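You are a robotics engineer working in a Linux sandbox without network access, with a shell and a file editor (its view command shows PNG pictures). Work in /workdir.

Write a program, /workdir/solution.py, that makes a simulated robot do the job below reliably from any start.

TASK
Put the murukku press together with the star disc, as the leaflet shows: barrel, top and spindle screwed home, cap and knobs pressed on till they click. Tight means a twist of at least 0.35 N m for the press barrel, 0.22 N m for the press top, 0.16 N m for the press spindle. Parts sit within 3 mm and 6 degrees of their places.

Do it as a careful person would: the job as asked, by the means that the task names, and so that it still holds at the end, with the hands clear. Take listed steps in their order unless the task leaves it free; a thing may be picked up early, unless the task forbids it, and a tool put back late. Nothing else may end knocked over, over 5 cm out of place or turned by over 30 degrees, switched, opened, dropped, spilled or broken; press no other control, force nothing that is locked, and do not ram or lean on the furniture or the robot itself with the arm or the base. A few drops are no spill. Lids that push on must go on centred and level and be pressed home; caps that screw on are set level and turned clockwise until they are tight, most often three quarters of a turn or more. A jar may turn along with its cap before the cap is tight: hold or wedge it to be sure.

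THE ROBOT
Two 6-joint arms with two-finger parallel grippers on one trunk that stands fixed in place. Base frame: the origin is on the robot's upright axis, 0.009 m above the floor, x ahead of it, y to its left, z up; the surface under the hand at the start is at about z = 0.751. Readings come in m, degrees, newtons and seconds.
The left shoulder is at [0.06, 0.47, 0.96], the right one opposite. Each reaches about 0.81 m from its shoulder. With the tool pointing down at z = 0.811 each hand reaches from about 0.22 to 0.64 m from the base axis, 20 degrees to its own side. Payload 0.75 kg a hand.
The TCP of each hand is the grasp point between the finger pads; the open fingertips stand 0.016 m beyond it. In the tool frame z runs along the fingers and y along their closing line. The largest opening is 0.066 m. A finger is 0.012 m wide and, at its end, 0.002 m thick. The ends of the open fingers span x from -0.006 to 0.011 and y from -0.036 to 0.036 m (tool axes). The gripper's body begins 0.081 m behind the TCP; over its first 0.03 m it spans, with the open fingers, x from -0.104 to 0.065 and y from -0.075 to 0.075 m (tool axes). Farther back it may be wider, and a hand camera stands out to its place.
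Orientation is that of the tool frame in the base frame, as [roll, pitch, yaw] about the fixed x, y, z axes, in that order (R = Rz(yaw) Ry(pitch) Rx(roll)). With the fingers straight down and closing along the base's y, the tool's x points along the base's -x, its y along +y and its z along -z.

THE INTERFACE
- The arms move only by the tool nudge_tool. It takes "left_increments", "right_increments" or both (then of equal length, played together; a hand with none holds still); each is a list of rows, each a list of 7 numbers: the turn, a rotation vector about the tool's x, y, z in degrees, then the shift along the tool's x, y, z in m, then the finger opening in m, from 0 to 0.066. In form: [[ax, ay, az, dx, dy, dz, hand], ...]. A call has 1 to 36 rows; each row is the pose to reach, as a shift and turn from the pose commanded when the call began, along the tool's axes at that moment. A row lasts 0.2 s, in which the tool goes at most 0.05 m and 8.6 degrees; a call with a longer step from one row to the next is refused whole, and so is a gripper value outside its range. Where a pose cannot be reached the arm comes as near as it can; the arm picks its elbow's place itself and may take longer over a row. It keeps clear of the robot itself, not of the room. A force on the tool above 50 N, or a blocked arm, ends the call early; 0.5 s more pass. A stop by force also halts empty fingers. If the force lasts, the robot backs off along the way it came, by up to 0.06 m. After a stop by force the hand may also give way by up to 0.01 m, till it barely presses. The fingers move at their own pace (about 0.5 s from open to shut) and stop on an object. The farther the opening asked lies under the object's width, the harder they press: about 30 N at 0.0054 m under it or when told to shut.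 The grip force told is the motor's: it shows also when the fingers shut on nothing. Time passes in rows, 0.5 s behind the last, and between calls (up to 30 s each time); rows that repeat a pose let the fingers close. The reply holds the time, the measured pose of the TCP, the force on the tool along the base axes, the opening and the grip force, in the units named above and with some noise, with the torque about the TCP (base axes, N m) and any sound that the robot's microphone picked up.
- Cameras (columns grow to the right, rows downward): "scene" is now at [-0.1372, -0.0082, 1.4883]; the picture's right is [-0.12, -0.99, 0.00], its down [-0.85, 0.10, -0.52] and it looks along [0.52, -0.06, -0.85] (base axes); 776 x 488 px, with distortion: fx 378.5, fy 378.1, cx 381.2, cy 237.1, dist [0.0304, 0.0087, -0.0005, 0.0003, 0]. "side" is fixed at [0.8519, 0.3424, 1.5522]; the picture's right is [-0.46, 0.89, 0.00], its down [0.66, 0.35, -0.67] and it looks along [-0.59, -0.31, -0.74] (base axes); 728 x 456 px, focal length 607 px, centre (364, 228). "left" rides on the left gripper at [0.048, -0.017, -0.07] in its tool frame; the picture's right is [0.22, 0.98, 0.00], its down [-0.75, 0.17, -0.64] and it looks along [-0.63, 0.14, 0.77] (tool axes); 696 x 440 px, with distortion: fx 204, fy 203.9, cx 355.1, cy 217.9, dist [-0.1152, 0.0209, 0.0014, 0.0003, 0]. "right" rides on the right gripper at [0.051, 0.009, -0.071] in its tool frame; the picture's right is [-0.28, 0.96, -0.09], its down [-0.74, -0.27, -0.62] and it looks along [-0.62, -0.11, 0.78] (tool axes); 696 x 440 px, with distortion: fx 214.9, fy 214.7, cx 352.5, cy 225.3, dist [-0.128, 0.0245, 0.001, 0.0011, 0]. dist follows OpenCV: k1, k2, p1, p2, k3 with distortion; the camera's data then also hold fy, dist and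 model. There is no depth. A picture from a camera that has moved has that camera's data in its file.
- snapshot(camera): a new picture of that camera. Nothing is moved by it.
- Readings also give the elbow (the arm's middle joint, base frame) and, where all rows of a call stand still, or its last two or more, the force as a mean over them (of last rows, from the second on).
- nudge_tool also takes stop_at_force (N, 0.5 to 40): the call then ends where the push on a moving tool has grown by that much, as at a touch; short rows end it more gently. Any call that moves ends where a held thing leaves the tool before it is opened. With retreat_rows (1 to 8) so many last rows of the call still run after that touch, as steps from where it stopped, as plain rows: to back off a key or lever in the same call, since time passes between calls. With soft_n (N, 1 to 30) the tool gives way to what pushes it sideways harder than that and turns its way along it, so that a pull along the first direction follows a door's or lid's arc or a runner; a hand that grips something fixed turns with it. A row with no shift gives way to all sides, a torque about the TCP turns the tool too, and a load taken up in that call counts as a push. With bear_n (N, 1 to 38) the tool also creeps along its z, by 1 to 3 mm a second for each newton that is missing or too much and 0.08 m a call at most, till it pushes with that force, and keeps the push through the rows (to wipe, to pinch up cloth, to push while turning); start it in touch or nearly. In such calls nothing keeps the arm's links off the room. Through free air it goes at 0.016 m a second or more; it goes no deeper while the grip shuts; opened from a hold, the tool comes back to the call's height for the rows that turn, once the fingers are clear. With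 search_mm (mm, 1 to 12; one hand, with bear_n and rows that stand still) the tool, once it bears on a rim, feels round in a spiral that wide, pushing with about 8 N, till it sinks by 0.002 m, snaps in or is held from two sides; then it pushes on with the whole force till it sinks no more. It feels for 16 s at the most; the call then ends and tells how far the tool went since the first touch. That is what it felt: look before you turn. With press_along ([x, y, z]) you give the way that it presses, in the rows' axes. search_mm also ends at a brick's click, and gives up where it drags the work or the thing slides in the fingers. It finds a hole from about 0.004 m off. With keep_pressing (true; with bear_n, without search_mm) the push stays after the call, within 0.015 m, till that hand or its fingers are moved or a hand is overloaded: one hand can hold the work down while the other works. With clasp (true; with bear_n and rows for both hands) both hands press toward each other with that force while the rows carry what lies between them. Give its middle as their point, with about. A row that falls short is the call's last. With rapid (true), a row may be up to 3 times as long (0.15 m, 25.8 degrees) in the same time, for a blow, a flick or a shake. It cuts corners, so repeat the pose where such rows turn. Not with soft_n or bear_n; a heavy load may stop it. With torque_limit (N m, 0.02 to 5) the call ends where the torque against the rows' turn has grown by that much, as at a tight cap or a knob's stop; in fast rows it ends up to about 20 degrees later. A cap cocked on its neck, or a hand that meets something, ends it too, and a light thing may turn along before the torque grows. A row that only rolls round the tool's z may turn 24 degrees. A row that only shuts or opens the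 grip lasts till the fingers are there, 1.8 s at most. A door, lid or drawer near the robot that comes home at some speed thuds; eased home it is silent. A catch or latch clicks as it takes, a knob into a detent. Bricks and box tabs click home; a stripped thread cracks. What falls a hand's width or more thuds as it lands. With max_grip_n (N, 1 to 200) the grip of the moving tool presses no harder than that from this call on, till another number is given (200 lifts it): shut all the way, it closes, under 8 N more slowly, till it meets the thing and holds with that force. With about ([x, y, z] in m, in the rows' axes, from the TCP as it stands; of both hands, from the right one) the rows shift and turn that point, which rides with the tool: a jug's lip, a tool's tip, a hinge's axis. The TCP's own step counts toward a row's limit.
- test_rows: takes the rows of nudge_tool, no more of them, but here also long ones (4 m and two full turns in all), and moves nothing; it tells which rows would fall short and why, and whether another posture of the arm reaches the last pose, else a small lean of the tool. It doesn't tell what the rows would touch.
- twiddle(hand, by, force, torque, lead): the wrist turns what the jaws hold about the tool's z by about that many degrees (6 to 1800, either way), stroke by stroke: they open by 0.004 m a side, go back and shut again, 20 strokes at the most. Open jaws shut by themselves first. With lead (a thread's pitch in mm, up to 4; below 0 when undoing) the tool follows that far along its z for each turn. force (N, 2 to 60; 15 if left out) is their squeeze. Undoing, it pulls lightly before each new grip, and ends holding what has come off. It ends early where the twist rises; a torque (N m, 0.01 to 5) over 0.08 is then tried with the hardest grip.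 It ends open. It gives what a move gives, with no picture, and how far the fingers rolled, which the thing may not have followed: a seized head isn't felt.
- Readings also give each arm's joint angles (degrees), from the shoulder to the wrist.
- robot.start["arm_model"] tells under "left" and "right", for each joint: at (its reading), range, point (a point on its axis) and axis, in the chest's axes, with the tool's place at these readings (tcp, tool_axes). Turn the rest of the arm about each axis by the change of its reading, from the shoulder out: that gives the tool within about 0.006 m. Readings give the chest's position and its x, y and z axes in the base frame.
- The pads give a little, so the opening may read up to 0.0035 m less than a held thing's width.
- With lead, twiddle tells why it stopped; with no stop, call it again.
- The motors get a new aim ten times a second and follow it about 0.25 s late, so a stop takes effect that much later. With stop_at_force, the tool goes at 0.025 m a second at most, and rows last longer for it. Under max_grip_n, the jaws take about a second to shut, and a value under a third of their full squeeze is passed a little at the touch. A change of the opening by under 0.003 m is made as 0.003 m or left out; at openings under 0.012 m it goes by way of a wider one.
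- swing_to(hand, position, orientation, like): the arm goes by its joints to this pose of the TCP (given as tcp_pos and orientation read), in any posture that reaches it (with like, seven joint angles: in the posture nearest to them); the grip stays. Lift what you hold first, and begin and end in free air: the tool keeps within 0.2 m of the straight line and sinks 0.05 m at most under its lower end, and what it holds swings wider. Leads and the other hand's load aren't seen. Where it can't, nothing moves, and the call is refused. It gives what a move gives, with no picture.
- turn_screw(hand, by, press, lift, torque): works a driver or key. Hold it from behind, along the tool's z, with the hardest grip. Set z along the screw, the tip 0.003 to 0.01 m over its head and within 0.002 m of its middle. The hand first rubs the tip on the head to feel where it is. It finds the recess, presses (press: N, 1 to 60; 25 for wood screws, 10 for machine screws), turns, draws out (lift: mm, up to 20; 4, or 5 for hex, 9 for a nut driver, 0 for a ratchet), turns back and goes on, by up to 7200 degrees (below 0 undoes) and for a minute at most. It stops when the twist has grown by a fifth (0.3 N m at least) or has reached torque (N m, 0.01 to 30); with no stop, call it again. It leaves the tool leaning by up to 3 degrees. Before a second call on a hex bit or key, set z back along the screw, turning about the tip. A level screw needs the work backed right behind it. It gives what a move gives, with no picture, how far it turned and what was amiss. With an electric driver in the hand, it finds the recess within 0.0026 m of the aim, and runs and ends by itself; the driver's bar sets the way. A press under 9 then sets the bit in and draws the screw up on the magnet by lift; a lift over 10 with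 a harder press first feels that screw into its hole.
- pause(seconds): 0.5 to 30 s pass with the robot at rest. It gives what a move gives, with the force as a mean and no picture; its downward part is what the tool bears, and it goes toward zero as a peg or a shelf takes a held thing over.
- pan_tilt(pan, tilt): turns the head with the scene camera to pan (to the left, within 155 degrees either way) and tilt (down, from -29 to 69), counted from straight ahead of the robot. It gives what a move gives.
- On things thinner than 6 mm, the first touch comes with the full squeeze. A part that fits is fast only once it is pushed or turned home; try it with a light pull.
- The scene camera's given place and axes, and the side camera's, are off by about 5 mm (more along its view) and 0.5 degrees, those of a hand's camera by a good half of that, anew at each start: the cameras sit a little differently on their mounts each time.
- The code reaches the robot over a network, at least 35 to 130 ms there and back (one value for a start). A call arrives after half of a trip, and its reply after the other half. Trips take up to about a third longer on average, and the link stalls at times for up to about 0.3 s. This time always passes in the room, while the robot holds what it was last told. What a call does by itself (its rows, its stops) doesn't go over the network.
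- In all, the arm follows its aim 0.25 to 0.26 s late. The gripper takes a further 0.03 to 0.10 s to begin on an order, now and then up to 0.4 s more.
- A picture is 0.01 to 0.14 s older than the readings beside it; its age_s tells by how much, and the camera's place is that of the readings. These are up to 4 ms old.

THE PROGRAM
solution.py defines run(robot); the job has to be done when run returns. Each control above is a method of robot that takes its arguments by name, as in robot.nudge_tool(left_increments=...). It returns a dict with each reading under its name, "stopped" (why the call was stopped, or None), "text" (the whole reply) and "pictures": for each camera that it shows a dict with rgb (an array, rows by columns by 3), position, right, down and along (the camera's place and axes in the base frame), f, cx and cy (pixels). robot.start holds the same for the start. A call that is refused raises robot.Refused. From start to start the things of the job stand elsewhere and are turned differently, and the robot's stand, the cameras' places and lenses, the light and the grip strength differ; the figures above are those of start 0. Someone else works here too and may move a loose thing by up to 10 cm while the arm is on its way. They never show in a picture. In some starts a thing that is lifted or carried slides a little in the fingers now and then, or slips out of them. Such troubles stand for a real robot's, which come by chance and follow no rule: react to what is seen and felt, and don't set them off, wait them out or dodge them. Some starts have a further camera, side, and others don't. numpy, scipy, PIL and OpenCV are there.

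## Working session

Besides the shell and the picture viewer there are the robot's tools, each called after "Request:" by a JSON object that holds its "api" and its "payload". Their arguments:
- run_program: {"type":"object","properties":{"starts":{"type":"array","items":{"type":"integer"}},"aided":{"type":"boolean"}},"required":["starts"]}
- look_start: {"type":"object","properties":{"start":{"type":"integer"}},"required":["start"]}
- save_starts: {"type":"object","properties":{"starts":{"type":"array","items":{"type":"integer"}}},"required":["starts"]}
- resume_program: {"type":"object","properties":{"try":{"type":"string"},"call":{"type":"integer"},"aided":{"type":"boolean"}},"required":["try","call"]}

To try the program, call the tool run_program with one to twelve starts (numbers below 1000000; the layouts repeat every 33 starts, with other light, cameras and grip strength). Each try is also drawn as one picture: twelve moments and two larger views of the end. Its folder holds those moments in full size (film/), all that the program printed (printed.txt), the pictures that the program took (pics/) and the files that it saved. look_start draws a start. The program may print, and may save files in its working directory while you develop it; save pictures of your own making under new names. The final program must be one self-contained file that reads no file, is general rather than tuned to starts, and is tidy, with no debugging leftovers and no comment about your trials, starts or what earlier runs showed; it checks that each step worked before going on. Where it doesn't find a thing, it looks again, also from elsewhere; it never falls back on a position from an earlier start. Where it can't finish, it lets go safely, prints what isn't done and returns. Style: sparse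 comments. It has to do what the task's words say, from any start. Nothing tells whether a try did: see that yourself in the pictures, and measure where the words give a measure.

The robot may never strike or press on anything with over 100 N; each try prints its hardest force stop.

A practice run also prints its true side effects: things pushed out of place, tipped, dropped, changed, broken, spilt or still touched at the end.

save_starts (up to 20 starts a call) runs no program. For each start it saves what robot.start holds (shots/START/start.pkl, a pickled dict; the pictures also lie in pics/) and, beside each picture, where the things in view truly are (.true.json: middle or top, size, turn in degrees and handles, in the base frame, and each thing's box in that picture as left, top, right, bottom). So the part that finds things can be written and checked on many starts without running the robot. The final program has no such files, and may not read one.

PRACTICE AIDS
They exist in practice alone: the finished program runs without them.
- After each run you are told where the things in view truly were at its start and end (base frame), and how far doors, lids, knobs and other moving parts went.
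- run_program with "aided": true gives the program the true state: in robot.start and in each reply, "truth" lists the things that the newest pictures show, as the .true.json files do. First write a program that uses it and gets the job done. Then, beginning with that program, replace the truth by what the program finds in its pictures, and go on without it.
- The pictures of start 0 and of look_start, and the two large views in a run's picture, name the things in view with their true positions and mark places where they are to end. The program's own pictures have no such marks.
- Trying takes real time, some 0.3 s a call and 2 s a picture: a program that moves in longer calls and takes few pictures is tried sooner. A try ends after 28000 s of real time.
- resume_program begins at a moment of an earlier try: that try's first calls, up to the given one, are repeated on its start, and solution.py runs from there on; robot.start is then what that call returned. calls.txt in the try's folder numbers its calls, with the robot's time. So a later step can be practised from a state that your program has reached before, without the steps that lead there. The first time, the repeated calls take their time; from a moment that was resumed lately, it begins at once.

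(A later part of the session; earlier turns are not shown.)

```bash
cd /workdir && cat src/60_grasp.py src/45_bench.py src/50_survey.py
```

```text
# ---------------------------------------------------------------- picking up and setting down

PAD = np.array([3, 0, 16]) * MM
LEANS = np.arange(-170, 181, 10) * DEG
# Where a part is gripped: height and width there, how far the fingertips reach past that point (mm), and a penalty.
Hold = namedtuple('Hold', 'height width bite penalty', defaults=[0])
HOLDS = {'disc': [Hold(1.2, 47.5, 3.5), Hold(1.2, 47.5, 0, 3), Hold(1.2, 47.5, -1, 6)],
         'barrel': [Hold(48, 50, 9), Hold(62, 50, 7, 1), Hold(28, 50, 7, 1)],
         'piston': [Hold(65, 20, 6), Hold(46, 14, 4, 3), Hold(4.5, 42.4, 3, 3)],
         'top': [Hold(27, 26, 4), Hold(8, 57.6, 5, 2)],
         'spindle': [Hold(55, 22, 4), Hold(36, 10.8, 3, 2)],
         'handle': [Hold(7.5, 21.8, 3), Hold(8.5, 21.8, 2, 1), Hold(4, 21.8, 3, 2)],
         'cap': [Hold(7, 17.6, 3), Hold(7, 17.6, 1.5, 1), Hold(3.5, 17.6, 2, 2)],
         'knob': [Hold(20.5, 22.8, 5), Hold(20.5, 22.8, 2.5, 1)]}
BEST_LEAN = {'disc': 5 * DEG, 'piston': 10 * DEG, 'top': 25 * DEG, 'handle': 20 * DEG, 'cap': 25 * DEG}
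Grasp = namedtuple('Grasp', 'cost thing arm hold tool opening', defaults=[np.inf] + 5 * [None])


def grasps(thing, hold, leans, spins):
    """Tool poses (leans, spins) at a part. The lean is between the fingers and the part's axis."""
    r = about(2, spins) @ about(1, -np.asarray(leans, float))[:, None] @ DOWN
    return thing.at @ pose(hold.height * MM * thing.scale * Z - r @ (PAD - hold.bite * MM * Z), r)


def opening_for(thing, hold, spare):
    return min((hold.width * thing.scale + spare) * MM, WIDE)


def grasp_costs(bench, arm, tools, opening, rises, **options):
    roll = tools[..., 2, 1]
    sane = (axis_of(tools)[..., 2] < 0.2) & (abs(roll) < 0.55)
    costs = np.full(sane.shape, np.inf)
    costs[sane] = bench.cost(arm, tools[sane], opening, rises, **options) + 8 * roll[sane] ** 2
    return costs


def plan_grasp(bench, thing, onward, skip=()):
    """The best grasp; onward(arm, hold) tells for each lean what it costs to go on with it."""
    best, spins = Grasp(), np.arange(0, 360, 180 if thing.kind == 'handle' else 15) * DEG
    for hold in HOLDS[thing.kind]:
        tools = grasps(thing, hold, LEANS, spins)
        for arm in bench.bot.arms:
            for spare, penalty in ((14, 0), (9, 0.5), (5, 1.5)):
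                rest = onward(arm, hold) + hold.penalty + penalty
                some = rest < best.cost
                if some.any():
                    opening = opening_for(thing, hold, spare)
                    costs = grasp_costs(bench, arm, tools[some], opening, (0, 0.012, 0.028, 0.045), thing=thing, skip=skip)
                    costs += rest[some, None]
                    if costs.min() < best.cost:
                        best = Grasp(costs.min(), thing, arm, hold, tools[some].reshape(-1, 4, 4)[costs.argmin()], opening)
    return best


def likeliest(guesses, views, shift, tilt, others):
    """The guess that the views bear out best once it is fitted, and how well; the first wins a near tie."""
    fits = [guess.fitted(views, shift, tilt, (5, 3, 1.5, 1), others) for guess in guesses]
    scores = np.array([fit.agreement(views, others) for fit in fits])
    best = np.argmax(scores - 0.03 * (np.arange(len(fits)) > 0))
    note('   likeliest', best, scores[0], scores[best], scores[-1], (fits[best].middle - guesses[0].middle) / MM)
    return fits[best], scores[best]


def pick_up(bench, grasp):
    """The part in the tool's frame; None if it lay otherwise than was thought, so that another grasp is needed."""
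    _, thing, arm, hold, tool, opening = grasp
    bench.park(arm.other)
    arm.grip(opening + 0.01)
    bench.go(arm, arm.solve(shifted(tool, 0.045 * Z), arm.solve(tool)[4]))
    others, views, seen = [t for t in bench.solids if t is not thing], [], thing
    tilt = 0 if thing.kind != 'handle' and np.sin(thing.tilt) < 0.02 else np.array([1.5, 1.5, 5]) * DEG
    for rise in (0.022, 0.005):
        views.append(arm.look())
        guesses = [seen.moved(shifted(seen.at, d)) for d in grid([0, -6, 6], [0, -6, 6], [0]) * MM]
        guesses += [seen.flipped()] * (thing.kind in ('barrel', 'spindle', 'knob'))
        seen, score = likeliest(guesses, views, np.array([3, 3, 0.3]) * MM, tilt, others)
        bench.loose = [t for t in bench.loose if t in others] + [seen] * int(score > 0.17)
        if score <= 0.17 or norm(seen.middle - thing.middle) > 4 * MM or axis_of(seen.at) @ axis_of(thing.at) < 0.98:
            arm.move(shifted(tool, 0.045 * Z))
            return None
        target = seen.at @ inverse(thing.at) @ tool
        arm.asked = opening
        arm.move(shifted(target, rise * Z))
    arm.settle(target, pos(target), 5, across=0.7 * MM, up=0.7 * MM)
    note('   at', step_between(target, arm.at)[:3] / MM)
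    held = seen.moved(inverse(arm.at) @ seen.at)
    gripped = held.point(hold.height)
    squared = turn(np.cross(axis_of(held.at), unit(axis_of(held.at) * [1, 0, 1])))
    held = held.moved(shifted(turned(held.at, squared, gripped), -gripped * Y))
    misfit = arm.grip(0) - opening_for(thing, hold, -1)
    note('   grip', misfit / MM)
    if abs(misfit) > 3 * MM:
        arm.grip(opening)
        arm.move(shifted(target, 0.045 * Z))
        return None
    bench.loose.remove(seen)
    arm.load, arm.hold = held, hold
    arm.move(shifted(target, 0.045 * Z), 0.007)
    return held


def place_for(bench, arm, at, rises, arc=0):
    """The tool pose that puts the load at this pose, turned about its own axis as suits the arm best."""
    tools = at @ pose(r=about(2, np.arange(0, 360, 7.5) * DEG)) @ inverse(arm.load.at)
    costs = with_arc(grasp_costs(bench, arm, tools, opening_for(arm.load, arm.hold, 8), rises), arc // 7.5)
    if not np.isfinite(costs.min()):
        raise Trouble('it is held so that it cannot be put in place')
    return tools[costs.argmin()]


def with_arc(costs, steps):
    """Costs over a full turn of spins, raised where the hand can't go on clockwise for so many steps."""
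    return costs + sum(np.minimum(np.roll(costs, k + 1, -1), 4) for k in range(int(steps))) / max(steps, 1)


def free_spots(bench, thing):
    """Level places where the thing has room, the best first."""
    spots = apply(bench.front, grid(np.arange(0.045, 0.27, 0.015), np.arange(-0.42, 0.42, 0.015), [0]))
    rim = spots[:, None] + (thing.extent + 4 * MM) * about(2, np.arange(12) * 30 * DEG)[..., 0]
    raised = np.any([board.distance(rim * [1, 1, 0] + board.middle * Z) < 0 for board in bench.boards], 0)
    spots[:, 2] = bench.level + 8 * MM * bench.scale * raised[:, 0]
    spots = spots[raised.all(1) | ~raised.any(1)]
    room = np.min([norm((spots - t.middle)[:, :2]) - norm((t.skin() - t.middle)[:, :2]).max()
                   for t in bench.solids if t is not thing]
                  + [(spots - pos(bench.card)) @ axis_of(bench.card), 0.02 - bench.astray(spots),
                     (spots - pos(bench.front)) @ rot(bench.front)[:, 0]], 0) - thing.extent
    merit = np.minimum(room, 0.035) - 0.06 * norm(spots - pos(bench.press[0].at))
    chosen = []
    for k in np.argsort(-merit):
        if room[k] > 8 * MM and all(norm(spots[k] - spot) > 0.07 for spot in chosen):
            chosen.append(spots[k])
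    return chosen


def ways_to_rest(thing, spot):
    tilts = [0] if thing.kind == 'handle' else [84] if thing.kind == 'spindle' else LOOKS[thing.kind][1][:2]
    return [t.moved(shifted(t.at, spot)) for t in resting(thing.kind, thing.scale, tilts, 45 * DEG)]


def set_down(bench, arm, rest):
    tool = place_for(bench, arm, shifted(rest.at, MM * Z), (0, 0.02, 0.04))
    bench.park(arm.other)
    bench.go(arm, arm.solve(shifted(tool, 0.04 * Z), arm.solve(tool)[4]), arm.load)
    arm.move(shifted(tool, 0.006 * Z))
    arm.move(shifted(tool, -0.002 * Z), 0.002)
    if arm.holding:
        bench.loose.append(arm.load.moved(shifted(tool, -MM * Z) @ arm.load.at))
    arm.grip(arm.opening + 0.009)
    arm.load = None
    arm.move(shifted(tool, 0.04 * Z), 0.006)


def put_aside(bench, arm):
    """Sets the load down wherever that can be done."""
    for spot in free_spots(bench, arm.load):
        for rest in ways_to_rest(arm.load, spot):
            try:
                place_for(bench, arm, shifted(rest.at, MM * Z), (0, 0.02, 0.04))
            except Trouble:
                continue
            return set_down(bench, arm, rest)
    raise Trouble('there is no room to set it down')


def plan_shift(bench, thing, onward):
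    """A grasp and a place to rest the thing, from where it can be taken as it has to be."""
    best, spins = (np.inf, None, None), np.arange(0, 360, 15) * DEG
    for spot in free_spots(bench, thing)[:10]:
        for rest in ways_to_rest(thing, spot):
            @cache
            def lowering(arm, hold, rest=rest):
                return grasp_costs(bench, arm, grasps(rest, hold, LEANS, spins), opening_for(thing, hold, 9),
                                   (0, 0.02, 0.045), skip=[thing]).min(1)

            first = plan_grasp(bench, thing, lowering)
            if first.cost < best[0]:
                total = first.cost + plan_grasp(bench, rest, onward, [thing]).cost
                if total < best[0]:
                    best = total, first, rest
        if best[0] < 12:
            break
    return best


# ---------------------------------------------------------------- room to move

CLUTTER = 0.12
STEPS = ['disc', 'barrel', 'piston', 'top', 'spindle', 'handle', 'cap', 'knob', 'knob']


class Bench:
    """The table and what stands on it."""

    def __init__(self, bot):
        self.bot = bot
        self.level, self.scale, self.card, self.front = ROUGH_TABLE, 1.0, None, None
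        self.press, self.placed, self.loose, self.boards = [], [], [], []
        self.unseen = CLUTTER

    @property
    def solids(self):
        return self.press + self.placed + self.loose

    @property
    def middle(self):
        """A frame amid the work, square to the leaflet."""
        return pose([*pos(self.card)[:2], self.level], about(2, heading_of(-axis_of(self.card)))) @ pose([-0.085, -0.12, 0])

    def part(self, kind):
        return next(thing for thing in self.press if thing.kind == kind)

    def distance(self, points, skip=()):
        """The press's loose parts may be brushed aside, so they count as a little less solid."""
        on_card = (points - pos(self.card)) @ rot(self.card)
        card = np.max([abs(on_card[..., 0]) - CARD_WIDTH / 2, on_card[..., 2],
                       points[..., 2] - pos(self.card)[2] - CARD_HEIGHT * np.cos(CARD_LEAN)], 0)
        trunk = np.maximum(points[..., 0] - 0.19, points[..., 2] - 0.845)
        least = np.min([points[..., 2] - self.level - self.unseen, card - 2 * MM, trunk], 0)
        for thing in self.solids + self.boards:
            if thing not in skip:
                near = ((points - thing.middle) ** 2).sum(-1) < (thing.extent + 0.05) ** 2
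                gap = thing.distance(points[near])
                if thing in self.loose and thing.kind in STEPS:
                    gap = np.maximum(gap, 1.7 * MM + 0.15 * gap)
                least[near] = np.minimum(least[near], gap)
        return least

    def astray(self, points):
        """How far points lie outside the part of the table whose things are known."""
        known = [t.skin() for t in self.solids] + [apply(b.at, grid([-1, 1], [-1, 1], [0]) * b.half) for b in self.boards]
        hull = ConvexHull(np.vstack(known + [grid([-0.3, 0.25], [-0.6, 0.6], [0])])[:, :2]).equations
        return (points[..., :2] @ hull[:, :2].T + hull[:, 2]).max(-1)

    def gaps(self, arm, q, opening, load=None, skip=()):
        """The distances of the hand's, the forearm's and a load's points from everything else."""
        points, radii = arm.balls(q, opening, load)
        least = self.distance(points, skip)
        others, sizes = arm.other.balls(np.vstack([arm.other.q, *arm.other.plans]), WIDE)
        for size in (0, 0.017, 0.03, 0.05):
            tree = cKDTree(others[:, abs(sizes - size) < 0.004].reshape(-1, 3))
            least = np.minimum(least, tree.query(points, distance_upper_bound=0.13)[0] - size - 0.008)
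        low = points[..., 2] - radii < self.level + CLUTTER + 0.01
        least -= radii
        if low.any() and not self.unseen:
            unknown = 0.04 - self.astray(points[low]) - np.broadcast_to(radii, low.shape)[low]
            least[low] = np.minimum(least[low], np.maximum(unknown, 3 * MM))
        return least

    def cost(self, arm, tools, opening, rises, thing=None, skip=(), wrist=None):
        """How awkward it is to come straight down to each tool pose at a thing; infinite where that can't be done."""
        wrist, total = arm.solve(tools, wrist)[:, 4], np.zeros(len(tools))
        for rise in rises:
            slack = arm.slack(arm.solve(shifted(tools, rise * Z), wrist))
            total = np.maximum(total, np.where(slack < 0, np.inf, 1.5 * np.exp(-abs(slack) / (8 * DEG))))
        for rise in rises:
            left = np.isfinite(total)
            q = arm.solve(shifted(tools[left], rise * Z), wrist[left])
            gaps = self.gaps(arm, q, opening, skip=(thing, *skip))
            if thing:
                points, radii = arm.balls(q, opening)
                gaps = np.minimum(gaps, 2 * (thing.distance(points) - radii))
            crowding = 0.05 * np.exp(-abs(gaps) / (4 * MM)) + np.exp(-abs(gaps) / (0.6 * MM))
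            total[left] += np.where(gaps.min(1) < 0.5 * MM, np.inf, crowding.sum(1))
        return total

    def route(self, arm, goal, load=None, leeway=0.012):
        """Joint waypoints to the goal that keep clear of everything."""
        ends = np.array([arm.q, goal])
        room, tips = self.gaps(arm, ends, arm.opening, load).min(1), pos(arm.tool(ends))

        def spare(a, b):
            path = np.linspace(a, b, int(abs(b - a).max() / (3 * DEG)) + 6)
            wanted = (room + 0.2 * norm(pos(arm.tool(path))[:, None] - tips)).min(1) - MM
            return min((self.gaps(arm, path, arm.opening, load).min(1) - np.minimum(wanted, 0.022)).min(), 0)

        def exits(q):
            t, found = arm.tool(q), [(0, 0, q)]
            inward = unit((arm.shoulder - pos(t)) * [1, 1, 0])
            steps = [rise * Z for rise in (0.06, 0.13, 0.22, 0.3)]
            steps += [far * way + rise * Z for way in (-axis_of(t), arm.side * Y, -X, inward)
                      for far, rise in ((0.07, 0.01), (0.14, 0.03), (0.1, 0.12))]
            for step in steps:
                vias = arm.solve(shifted(t, step + np.linspace(0, 0.2, 11)[:, None] * inward), q[4])
                for via in vias[vias[:, 2] > arm.crook + 16 * DEG][:1]:
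                    via = via if arm.slack(via) > 0 and abs(via - q).max() < 1.5 else np.r_[via[:3], q[3:]]
                    found.append((norm(step), spare(q, via), via))
            return found

        best, way = spare(*ends), []
        if best < 0:
            for first, last in sorted(product(*map(exits, ends)), key=lambda pair: pair[0][0] + pair[1][0]):
                if min(first[1], last[1]) > best + 0.5 * MM:
                    least = min(first[1], last[1], spare(first[2], last[2]))
                    if least > best:
                        best, way = least, [via for far, _, via in (first, last) if far]
        note('   route', best / MM) if best < -2 * MM and leeway > 0.01 else 0
        if best < -leeway:
            raise Trouble('there is no free way for the arm')
        return way + [goal]

    def go(self, arm, goal, load=None, **options):
        for via in self.route(arm, goal, load, **options):
            if arm.swing(via):
                raise Trouble(self.bot.reply['stopped'])

    def park(self, arm):
        arm.plans = []
        if abs(arm.q - arm.parked).max() > 5 * DEG:
            self.go(arm, arm.parked, leeway=0.03)


# ---------------------------------------------------------------- looking round

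def look_for_card(bot):
    for pan, tilt in ((0, 47), (15, 40), (-15, 40), (0, 55)):
        bot.call('pan_tilt', pan=pan, tilt=tilt)
        bot.call('pause', seconds=0.5)
        view = bot.look()
        card, contrast = find_card(view)
        if contrast > 12:
            return view, card
    raise Trouble('the leaflet is not to be seen')


def steepness(eye, points):
    """The weight of a view for mapping these points from above."""
    return np.clip(unit(eye - points)[..., 2] - 0.62, 0, 1)


def viewpoints(bench, arm, spots, count, heights, marks=None):
    """Varied postures from which the hand's camera covers these spots of the table, and shows the marks."""
    chance, tries = np.random.default_rng(), 90 * count
    p = chance.choice(spots, tries) + chance.uniform([-0.06, -0.06, heights[0]], [0.06, 0.06, heights[1]], (tries, 3))
    yaw, lean, roll = chance.uniform([-100, -38, -28], [100, 28, 28], (tries, 3)).T * DEG
    q = arm.solve(pose(p, about(2, heading_of(p - arm.shoulder)) @ about(1, -lean) @ about(0, roll) @ about(2, yaw) @ DOWN), 1)
    q = q[arm.slack(q) > 3 * DEG]
    q = q[bench.gaps(arm, q, WIDE).min(1) > 0.025]
    tools = arm.tool(q)
    cover = arm.eye.shows(apply(inverse(tools), spots)) * steepness(pos(tools @ arm.eye.pose)[:, None], spots)
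    bonus = 1 if marks is None else 0.3 + np.sqrt(arm.eye.shows(apply(inverse(tools), marks)).mean(1))
    chosen = []
    for lot in np.array_split(np.arange(len(q)), count)[:len(q)]:
        gain = bonus * (cover / (0.15 + cover[chosen].sum(0)) ** 1.5).sum(1)
        chosen.append(lot[gain[lot].argmax()])
    return q[sorted(chosen, key=lambda k: -arm.side * q[k, 0])]


def sweep(bench, arm, postures):
    views = []
    for q in postures:
        bench.go(arm, q)
        views.append(arm.look())
    bench.park(arm)
    return views


def look_round(bench, count):
    views = []
    marks = apply(bench.card, grid(np.linspace(-0.18, 0.18, 6), np.linspace(0.03, 0.27, 4), [0]))
    for arm in bench.bot.arms:
        spots = apply(bench.middle, grid(np.arange(-0.13, 0.22, 0.03), arm.side * np.arange(-0.04, 0.5, 0.03), [0]))
        spots = spots[(spots - pos(bench.card)) @ axis_of(bench.card) > -0.03 if arm.side > 0 else slice(None)]
        views += sweep(bench, arm, viewpoints(bench, arm, spots, count, (0.16, 0.22), marks))
    return views
```

```bash
cd /workdir && cat src/55_find.py src/26_parts.py src/15_hand.py
```

```text
# ---------------------------------------------------------------- finding things

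# Spans of redness and yellowness.
BRASS, GREY, WOOD = [(0.08, 0.2), (0.45, 1.3)], [(-0.08, -0.12), (0.06, 0.05)], [(0.2, -0.05), (0.45, 0.32)]
# Each loose thing's colour and the tilts at which it can rest, with the plainest to see first.
LOOKS = {'disc': (BRASS, [0]), 'top': (BRASS, [0, 90, 180]), 'piston': (GREY, [0, 100, 180]),
         'barrel': (BRASS, [0, 92, 180]), 'holder': (None, [0]), 'bottle cap': (None, [0, 90]),
         'handle': (GREY, [0, 90, 180]), 'cap': (GREY, [0, 90, 180]), 'knob': (WOOD, [0, 88, 180]),
         'spindle': (GREY, [0, 76, 84, 96])}


def resting(kind, scale, tilts=None, step=None):
    """The thing in each way that it can lie, with its middle over the origin."""
    for tilt in tilts or LOOKS[kind][1]:
        thing = Thing(kind, pose(r=about(0, tilt * DEG)), scale)
        flat = shifted(thing.at, -thing.middle * [1, 1, 0] - thing.skin()[:, 2].min() * Z)
        period = 2 * np.pi if tilt % 180 else np.pi if kind == 'handle' else 0.01
        for yaw in np.arange(0, period, step or min(6 * MM / thing.extent, 0.3)):
            yield thing.moved(pose(r=about(2, yaw)) @ flat)


def stencil(thing, count=40):
    """Points, channels and weights that tell the thing from above; edges of each direction count alike."""
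    points, tangents = thing.edges(np.array([0.001, 0, 0.6]), 2 * MM)
    angle = 2 * heading_of(tangents)
    rarity = np.cumsum(1 / np.exp(1.5 * np.cos(angle - angle[:, None])).sum(1))
    edge = np.searchsorted(rarity, np.arange(0.5, count) / count * rarity[-1])
    speckled = thing.kind == 'spindle' and thing.tilt > 0.5
    body = apply(thing.at, grid([-4 * MM, 0, 4 * MM], [0], np.linspace(0.05, 0.95, 12 * speckled) * thing.height))
    return (np.vstack([points[edge], points[edge], body]), np.repeat([0, 1, 2], [count, count, len(body)]),
            np.r_[np.cos(angle[edge]), -np.sin(angle[edge]), np.ones(len(body))] / count)


class Relief:
    """The edges on which several views agree, in level layers over the table."""
    CELL = np.array([1.5, 1.5, 3]) * MM

    def __init__(self, views, corner, size):
        self.corner = corner
        nx, ny, layers = (np.array(size) / self.CELL / [8, 8, 1]).astype(int)
        self.grain = np.zeros((layers, 3, 8 * nx, 8 * ny), np.float32)
        for k, layer in enumerate(self.grain):
            nodes = grid(8 * np.arange(-1, nx + 1) + 3.5, 8 * np.arange(-1, ny + 1) + 3.5, [k]) * self.CELL
            nodes = apply(corner, nodes).reshape(nx + 2, ny + 2, 3)
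            total = np.full(layer.shape[1:], 0.15, np.float32)
            for view in views:
                steep = steepness(pos(view.pose), nodes)
                used = np.flatnonzero(steep.any(0))
                if len(used) > 3:
                    pixels, weight = (cv2.resize(np.float32(m[:, used]), None, fx=8, fy=8)[8:-8, 8:-8]
                                      for m in (view.project(nodes), steep))
                    weight *= cv2.remap(view.free, pixels, None, cv2.INTER_NEAREST)
                    tone = tone_of(cv2.remap(view.rgb, pixels, None, cv2.INTER_LINEAR))
                    span = slice(8 * used[0], 8 * used[-2])
                    layer[..., span] += weight * grain_of(tone, 0.03)
                    total[:, span] += weight
            layer /= total

    def cells(self, points):
        return apply(inverse(self.corner), points) / self.CELL

    def erase(self, points):
        """Drops the edges over and under a body that is known."""
        outline = cv2.convexHull(np.int32(self.cells(points).round()[:, [1, 0]].copy()))
        keep = np.ones(self.grain.shape[2:], np.uint8)
        self.grain *= cv2.erode(cv2.fillConvexPoly(keep, outline, 0), np.ones((3, 3)))

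    def line_strength(self, frames):
        """How clear an edge runs along each frame's y."""
        cells = self.cells(apply(frames, grid([0], np.arange(-0.4, 0.4, 0.01), [0])))
        return -sample(self.grain[round(cells[0, 0, 2]), 0], cells[..., [1, 0]]).mean(1)

    def boards(self, foot):
        """The clearest board on each side of the stand's foot."""
        _, split, k = self.cells(foot + 8 * MM * Z).round().astype(int)
        best = {}
        for yaw in np.arange(-25, 25.1, 1) * DEG:
            pairs = []
            for heading, sides in ((yaw, np.arange(162, 199, 3)), (yaw + 90 * DEG, np.arange(202, 244, 3))):
                across, along = about(2, heading)[:2, :2].T
                line = cv2.line(np.zeros((101, 101), np.float32), *np.int32(50.5 + np.outer([50, -50], along[::-1])), 1)
                edge = np.sin(2 * heading) * self.grain[k, 1] - np.cos(2 * heading) * self.grain[k, 0]
                edge = np.minimum(cv2.filter2D(edge, -1, line / line.sum()), 0.35)
                steps = np.outer(sides * MM / 2 / self.CELL[0], across).round().astype(int)
                pairs.append((sides, np.array([np.roll(edge, d, (0, 1)) + np.roll(edge, -d, (0, 1)) for d in steps])))
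            total = sum(strength.max(0) for _, strength in pairs)
            for side in (1, -1):
                aside = side * (np.arange(total.shape[1]) - split) * self.CELL[1]
                _, score, _, (j, i) = cv2.minMaxLoc(total * ((aside > 0.16) & (aside < 0.3)))
                if side not in best or score > best[side][0]:
                    at = self.corner @ pose(self.CELL * [i, j, 0] + (foot - pos(self.corner)) * Z, about(2, yaw))
                    best[side] = score, Slab(at, [sides[strength[:, i, j].argmax()] for sides, strength in pairs] + [8])
        return [board for _, board in best.values()]

    def candidates(self, shapes, levels, count):
        """The scores and places where one of these shapes, set on one of these levels, fits best."""
        shape, found = self.grain.shape[2:], []
        for thing in shapes:
            points, channels, weights = stencil(thing)
            for level in levels:
                lift = (level - pos(self.corner)[2]) * Z
                score = np.zeros(shape, np.float32)
                for (*cell, k), channel, weight in zip(((points + lift) / self.CELL).round().astype(int), channels, weights):
                    into, source = (tuple(slice(max(s * d, 0), n + min(s * d, 0)) for d, n in zip(cell, shape)) for s in (-1, 1))
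                    cv2.scaleAdd(self.grain[min(k, len(self.grain) - 1), channel][source], weight, score[into], score[into])
                for _ in range(count):
                    _, best, _, (j, i) = cv2.minMaxLoc(score)
                    cv2.circle(score, (j, i), 8, 0, -1)
                    found.append((best, thing.moved(self.corner @ shifted(thing.at, self.CELL * [i, j, 0] + lift))))
        chosen = []
        for best, thing in sorted(found, key=lambda pair: -pair[0]):
            near = [t for _, t in chosen if norm(thing.middle - t.middle) < thing.extent]
            same = any(norm(thing.middle - t.middle) < 0.012 and axis_of(thing.at) @ axis_of(t.at) > 0.7 for t in near)
            if len(near) < 4 and not same:
                chosen.append((best, thing))
            if len(chosen) == count:
                break
        return chosen


def nearest_views(views, point, count=8):
    return sorted((v for v in views if v.shows(point)), key=lambda v: v.scale_at(point))[:count]


def tones_at(points, view):
    return np.log(sample(view.rgb, view.project(points[view.shows(points)])) + 20.0)


def balance_white(views, chain, card):
    paper = apply(card, grid(np.linspace(-0.19, 0.19, 16), np.linspace(0.02, 0.27, 12), [0]))
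    tones = np.vstack([tones_at(paper, v) for v in views if v.chain is chain])
    tones = tones[tones.max(1) < np.log(270)]
    chain.white = np.median(tones - tones[:, 1:2], 0)


def miscolour(thing, views):
    """How far the thing's colour, against the leaflet's white, lies from what it should be."""
    span = LOOKS[thing.kind][0]
    points = thing.middle + 0.6 * (thing.skin() - thing.middle)
    hue = np.median(-np.diff(np.vstack([tones_at(points, v) - v.chain.white for v in views] + [0 * X])), 0)
    return norm(hue - np.clip(hue, *span)) if span else 0


def starriness(disc, views):
    """The star disc has a hole in its middle and nothing round it; the others have holes or a slot farther out."""
    spots = grid(*[np.arange(-16, 16.1, 0.8) * MM] * 2, [2.5 * MM])
    radius, points = norm(spots[:, :2]) / MM, apply(disc.at, spots * disc.scale)
    tones = [tones_at(points, v) for v in views if v.shows(points).all()] or [0 * points]
    marks = norm(np.mean([t - np.median(t, 0) for t in tones], 0))
    return marks[radius < 4].mean() / (np.percentile(marks[(radius > 9) & (radius < 16)], 95) + 0.01)


def find_fixtures(bench, relief, views):
    """The stand, which gives the table's height and the parts' size, the boards and the table's front edge."""
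    sizes = [Thing('stand', pose(), scale) for scale in np.arange(0.88, 1.14, 0.02)]
    score, stand = relief.candidates(sizes, bench.level + np.arange(-18, 22, 3) * MM, 1)[0]
    if score < 0.25:
        raise Trouble('the stand is not to be seen')
    stand = stand.fitted(nearest_views(views, stand.middle, 12), 3 * MM, growth=0.02)
    bench.level, bench.scale, bench.press = pos(stand.at)[2], stand.scale, [stand.moved(pose(pos(stand.at)))]
    x, yaw = grid(np.arange(-0.185, -0.08, MM), np.arange(-6, 6, 0.2) * DEG).T
    fronts = bench.middle @ pose(x[:, None] * X, about(2, yaw))
    bench.front = fronts[relief.line_strength(fronts).argmax()]
    bench.boards = relief.boards(pos(stand.at))


def find_loose(bench, relief, views):
    """What is not on the press yet, wherever and however it lies. Tells if all its parts were found."""
    wanted = STEPS[len(bench.press) - 1:]
    kinds = wanted + ['disc', 'disc', 'holder', 'bottle cap']
    relief.erase(apply(bench.card, grid([-0.21, 0.21], [0, 0.5], [0])))
    relief.erase(apply(bench.front, grid([-0.2, -0.02], [-0.7, 0.7], [0])))
    stand, bench.loose = bench.press[0], []
    relief.erase(Thing('top', stand.at, 1.2 * stand.scale).skin())
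    for kind in filter(kinds.count, LOOKS):
        heights = [0, 8, 17] if kind == 'disc' else [0, 8, 14] if kind in ('cap', 'knob') else [0, 8]
        rated, count = [], kinds.count(kind)
        for score, thing in relief.candidates(resting(kind, bench.scale), stand.point(0)[2] + np.array(heights) * MM * bench.scale,
                                              6 + 4 * count):
            near = nearest_views(views, thing.middle)
            level = kind != 'handle' and np.sin(thing.tilt) < 0.1
            thing = thing.fitted(near, 3 * MM, 0 if level else 5 * DEG, others=bench.solids)
            merit = thing.agreement(near, bench.solids) + 0.6 * score - 1.5 * miscolour(thing, near)
            afloat = abs(bench.distance(thing.skin(), bench.loose).min()) - (11 if kind == 'disc' else 4) * MM
            rated.append((merit - np.clip(afloat / (30 * MM), 0, 0.15), thing))
        for merit, thing in sorted(rated, key=lambda pair: -pair[0]):
            if all(norm(thing.middle - t.middle) > 0.016 and t.distance(thing.skin()).min() > -4 * MM for t in bench.loose):
                note(kind, merit) if count and merit < 0.55 else 0
                if count and merit > {'disc': 0.6, 'cap': 0.55}.get(kind, 0.41):
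                    bench.loose.append(thing)
                    relief.erase(thing.skin())
                    count -= 1
                else:
                    break
    discs = sorted((t for t in bench.loose if t.kind == 'disc'), key=lambda t: -starriness(t, nearest_views(views, t.middle)))
    for disc in discs[wanted.count('disc'):]:
        disc.kind = 'spare disc'
    return sum(t.kind in wanted for t in bench.loose) == len(wanted)


def relief_of(bench, views):
    return Relief(views, bench.middle @ pose([-0.19, -0.58, -0.021]), (0.42, 1.1, 0.129))


def search(bench):
    """Looks the table over anew."""
    for _ in range(2):
        bench.loose, bench.unseen = [], CLUTTER
        views = look_round(bench, 12)
        bench.unseen = 0
        if find_loose(bench, relief_of(bench, views), views):
            return


def survey(bench):
    """Learns how the arms truly stand and where everything is."""
    arms = bench.bot.arms
    for arm in arms:
        arm.swing(arm.parked)
    head, bench.card = look_for_card(bench.bot)
    views = []
    for count in (14, 8):
        views += look_round(bench, count)
        print_marks, _, fits = calibrate([head] + views, arms, bench.card)
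        note('fits', fits)
        if all(sum(v.chain is arm and n > 15 for v, n in zip(views, fits[1:])) > 7 for arm in arms):
            break
    bench.card, bench.unseen = card_through(print_marks, bench.card), 0
    for arm in arms:
        balance_white(views, arm, bench.card)
    relief = relief_of(bench, views)
    find_fixtures(bench, relief, views)
    if not find_loose(bench, relief, views):
        search(bench)


SHAPES = {
    'stand': [Lathe([(0, 0), (70, 0), (74.8, 3), (74.8, 11), (71.5, 14.2), (0, 14.2)]),
              Lathe([(18.3, 59.3), (33.8, 59.3), (33.8, 76), (25.5, 76), (25.5, 64.6), (18.3, 64.6)])],
    'disc': [Lathe([(0, 0), (23.5, 0), (23.9, 2.5), (0, 2.5)])],
    'barrel': [Lathe([(22, 0), (24.5, 0), (24.5, 11.6), (27.8, 11.6), (27.8, 17), (25, 17), (25, 75), (22, 75)])],
    'piston': [Lathe([(0, 0), (20, 0), (21.2, 1), (21.2, 8.3), (7, 8.3), (7, 57.3), (10, 57.3), (10, 72.2), (0, 72.2)])],
    'top': [Lathe([(25.7, 0), (28.8, 0), (28.8, 14.5), (26.9, 16), (13, 16), (13, 31.3), (12.1, 32), (6.1, 32),
                   (6.1, 12.3), (25.7, 12.3)])],
    'spindle': [Lathe([(0, 0), (4, 0), (5.4, 1.5), (5.4, 49.2), (11, 49.2), (11, 61), (5.4, 61), (5.4, 72.7),
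                       (3.2, 72.7), (3.2, 79.7), (2, 81), (0, 81)])],
    'handle': [Lathe([(5.4, 0), (10.9, 0), (10.9, 12), (5.4, 12)]),
               Lathe([(0, 0.6), (6.8, 0.6), (6.8, 8), (0, 8)], stretch=54),
               Lathe([(0, 8), (3.4, 8), (3.4, 23), (2.6, 24), (0, 24)], x=53.1),
               Lathe([(0, 8), (3.4, 8), (3.4, 23), (2.6, 24), (0, 24)], x=-53.1)],
    'cap': [Lathe([(4, 0), (8.8, 0), (8.8, 9), (6.1, 11.8), (0, 11.8), (0, 9), (4, 9)])],
    'knob': [Lathe([(4.3, 0), (8.5, 0), (8.8, 6.3), (11, 15.5), (11.4, 21.2), (11, 26.2), (7.8, 30.8), (0, 30.8),
                    (0, 17), (4.3, 17)])],
    'holder': [Lathe([(6.7, 0), (14.8, 0), (14.8, 30), (6.7, 30)])],
    'bottle cap': [Lathe([(0, 0), (18.5, 0), (18.5, 51), (0, 51)])],
}
SHAPES['spare disc'] = SHAPES['disc']


def lattice(x, y, z, radius):
    """Balls (x, y, z, radius) that fill a box given by its spans in mm."""
    centres = grid(*[np.linspace(a + 0.7 * radius, b - 0.7 * radius, max(round((b - a) / radius / 1.2), 1))
                     for a, b in (x, y, z)])
    return np.c_[centres, np.full(len(centres), radius)] * MM


# A shut finger's corners at its tip, knuckle and root, in the tool frame.
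FINGER = np.array([[(-2.3, 0, 16), (8, 0, 16), (8, 2, 16), (-2.3, 2, 16)],
                   [(-27, 7, -54), (26, 7, -47), (24, 28.5, -47), (-25, 23, -54)],
                   [(-20, 7, -84), (20, 7, -84), (20, 28, -84), (-20, 28, -84)]]) * MM
GRIPPER = np.vstack([lattice((-33, 33), (-76, 76), (-118, -81), 16), lattice((-113, -30), (-23, 23), (-140, -93), 17),
                     lattice((-32, 32), (-32, 32), (-230, -118), 30), lattice((36, 64), (-30, 30), (-84, -58), 17)])


def hand_balls(opening):
    rims = np.concatenate([FINGER, (FINGER + np.roll(FINGER, 1, 1)) / 2], 1)
    finger = np.vstack([rims[0] + share * (rims[1] - rims[0]) for share in np.linspace(0, 1, 9) ** 1.5])
    finger = np.pad(finger + opening / 2 * Y, ((0, 0), (0, 1)))
    return np.vstack([finger, finger * [1, -1, 1, 1], GRIPPER])
```

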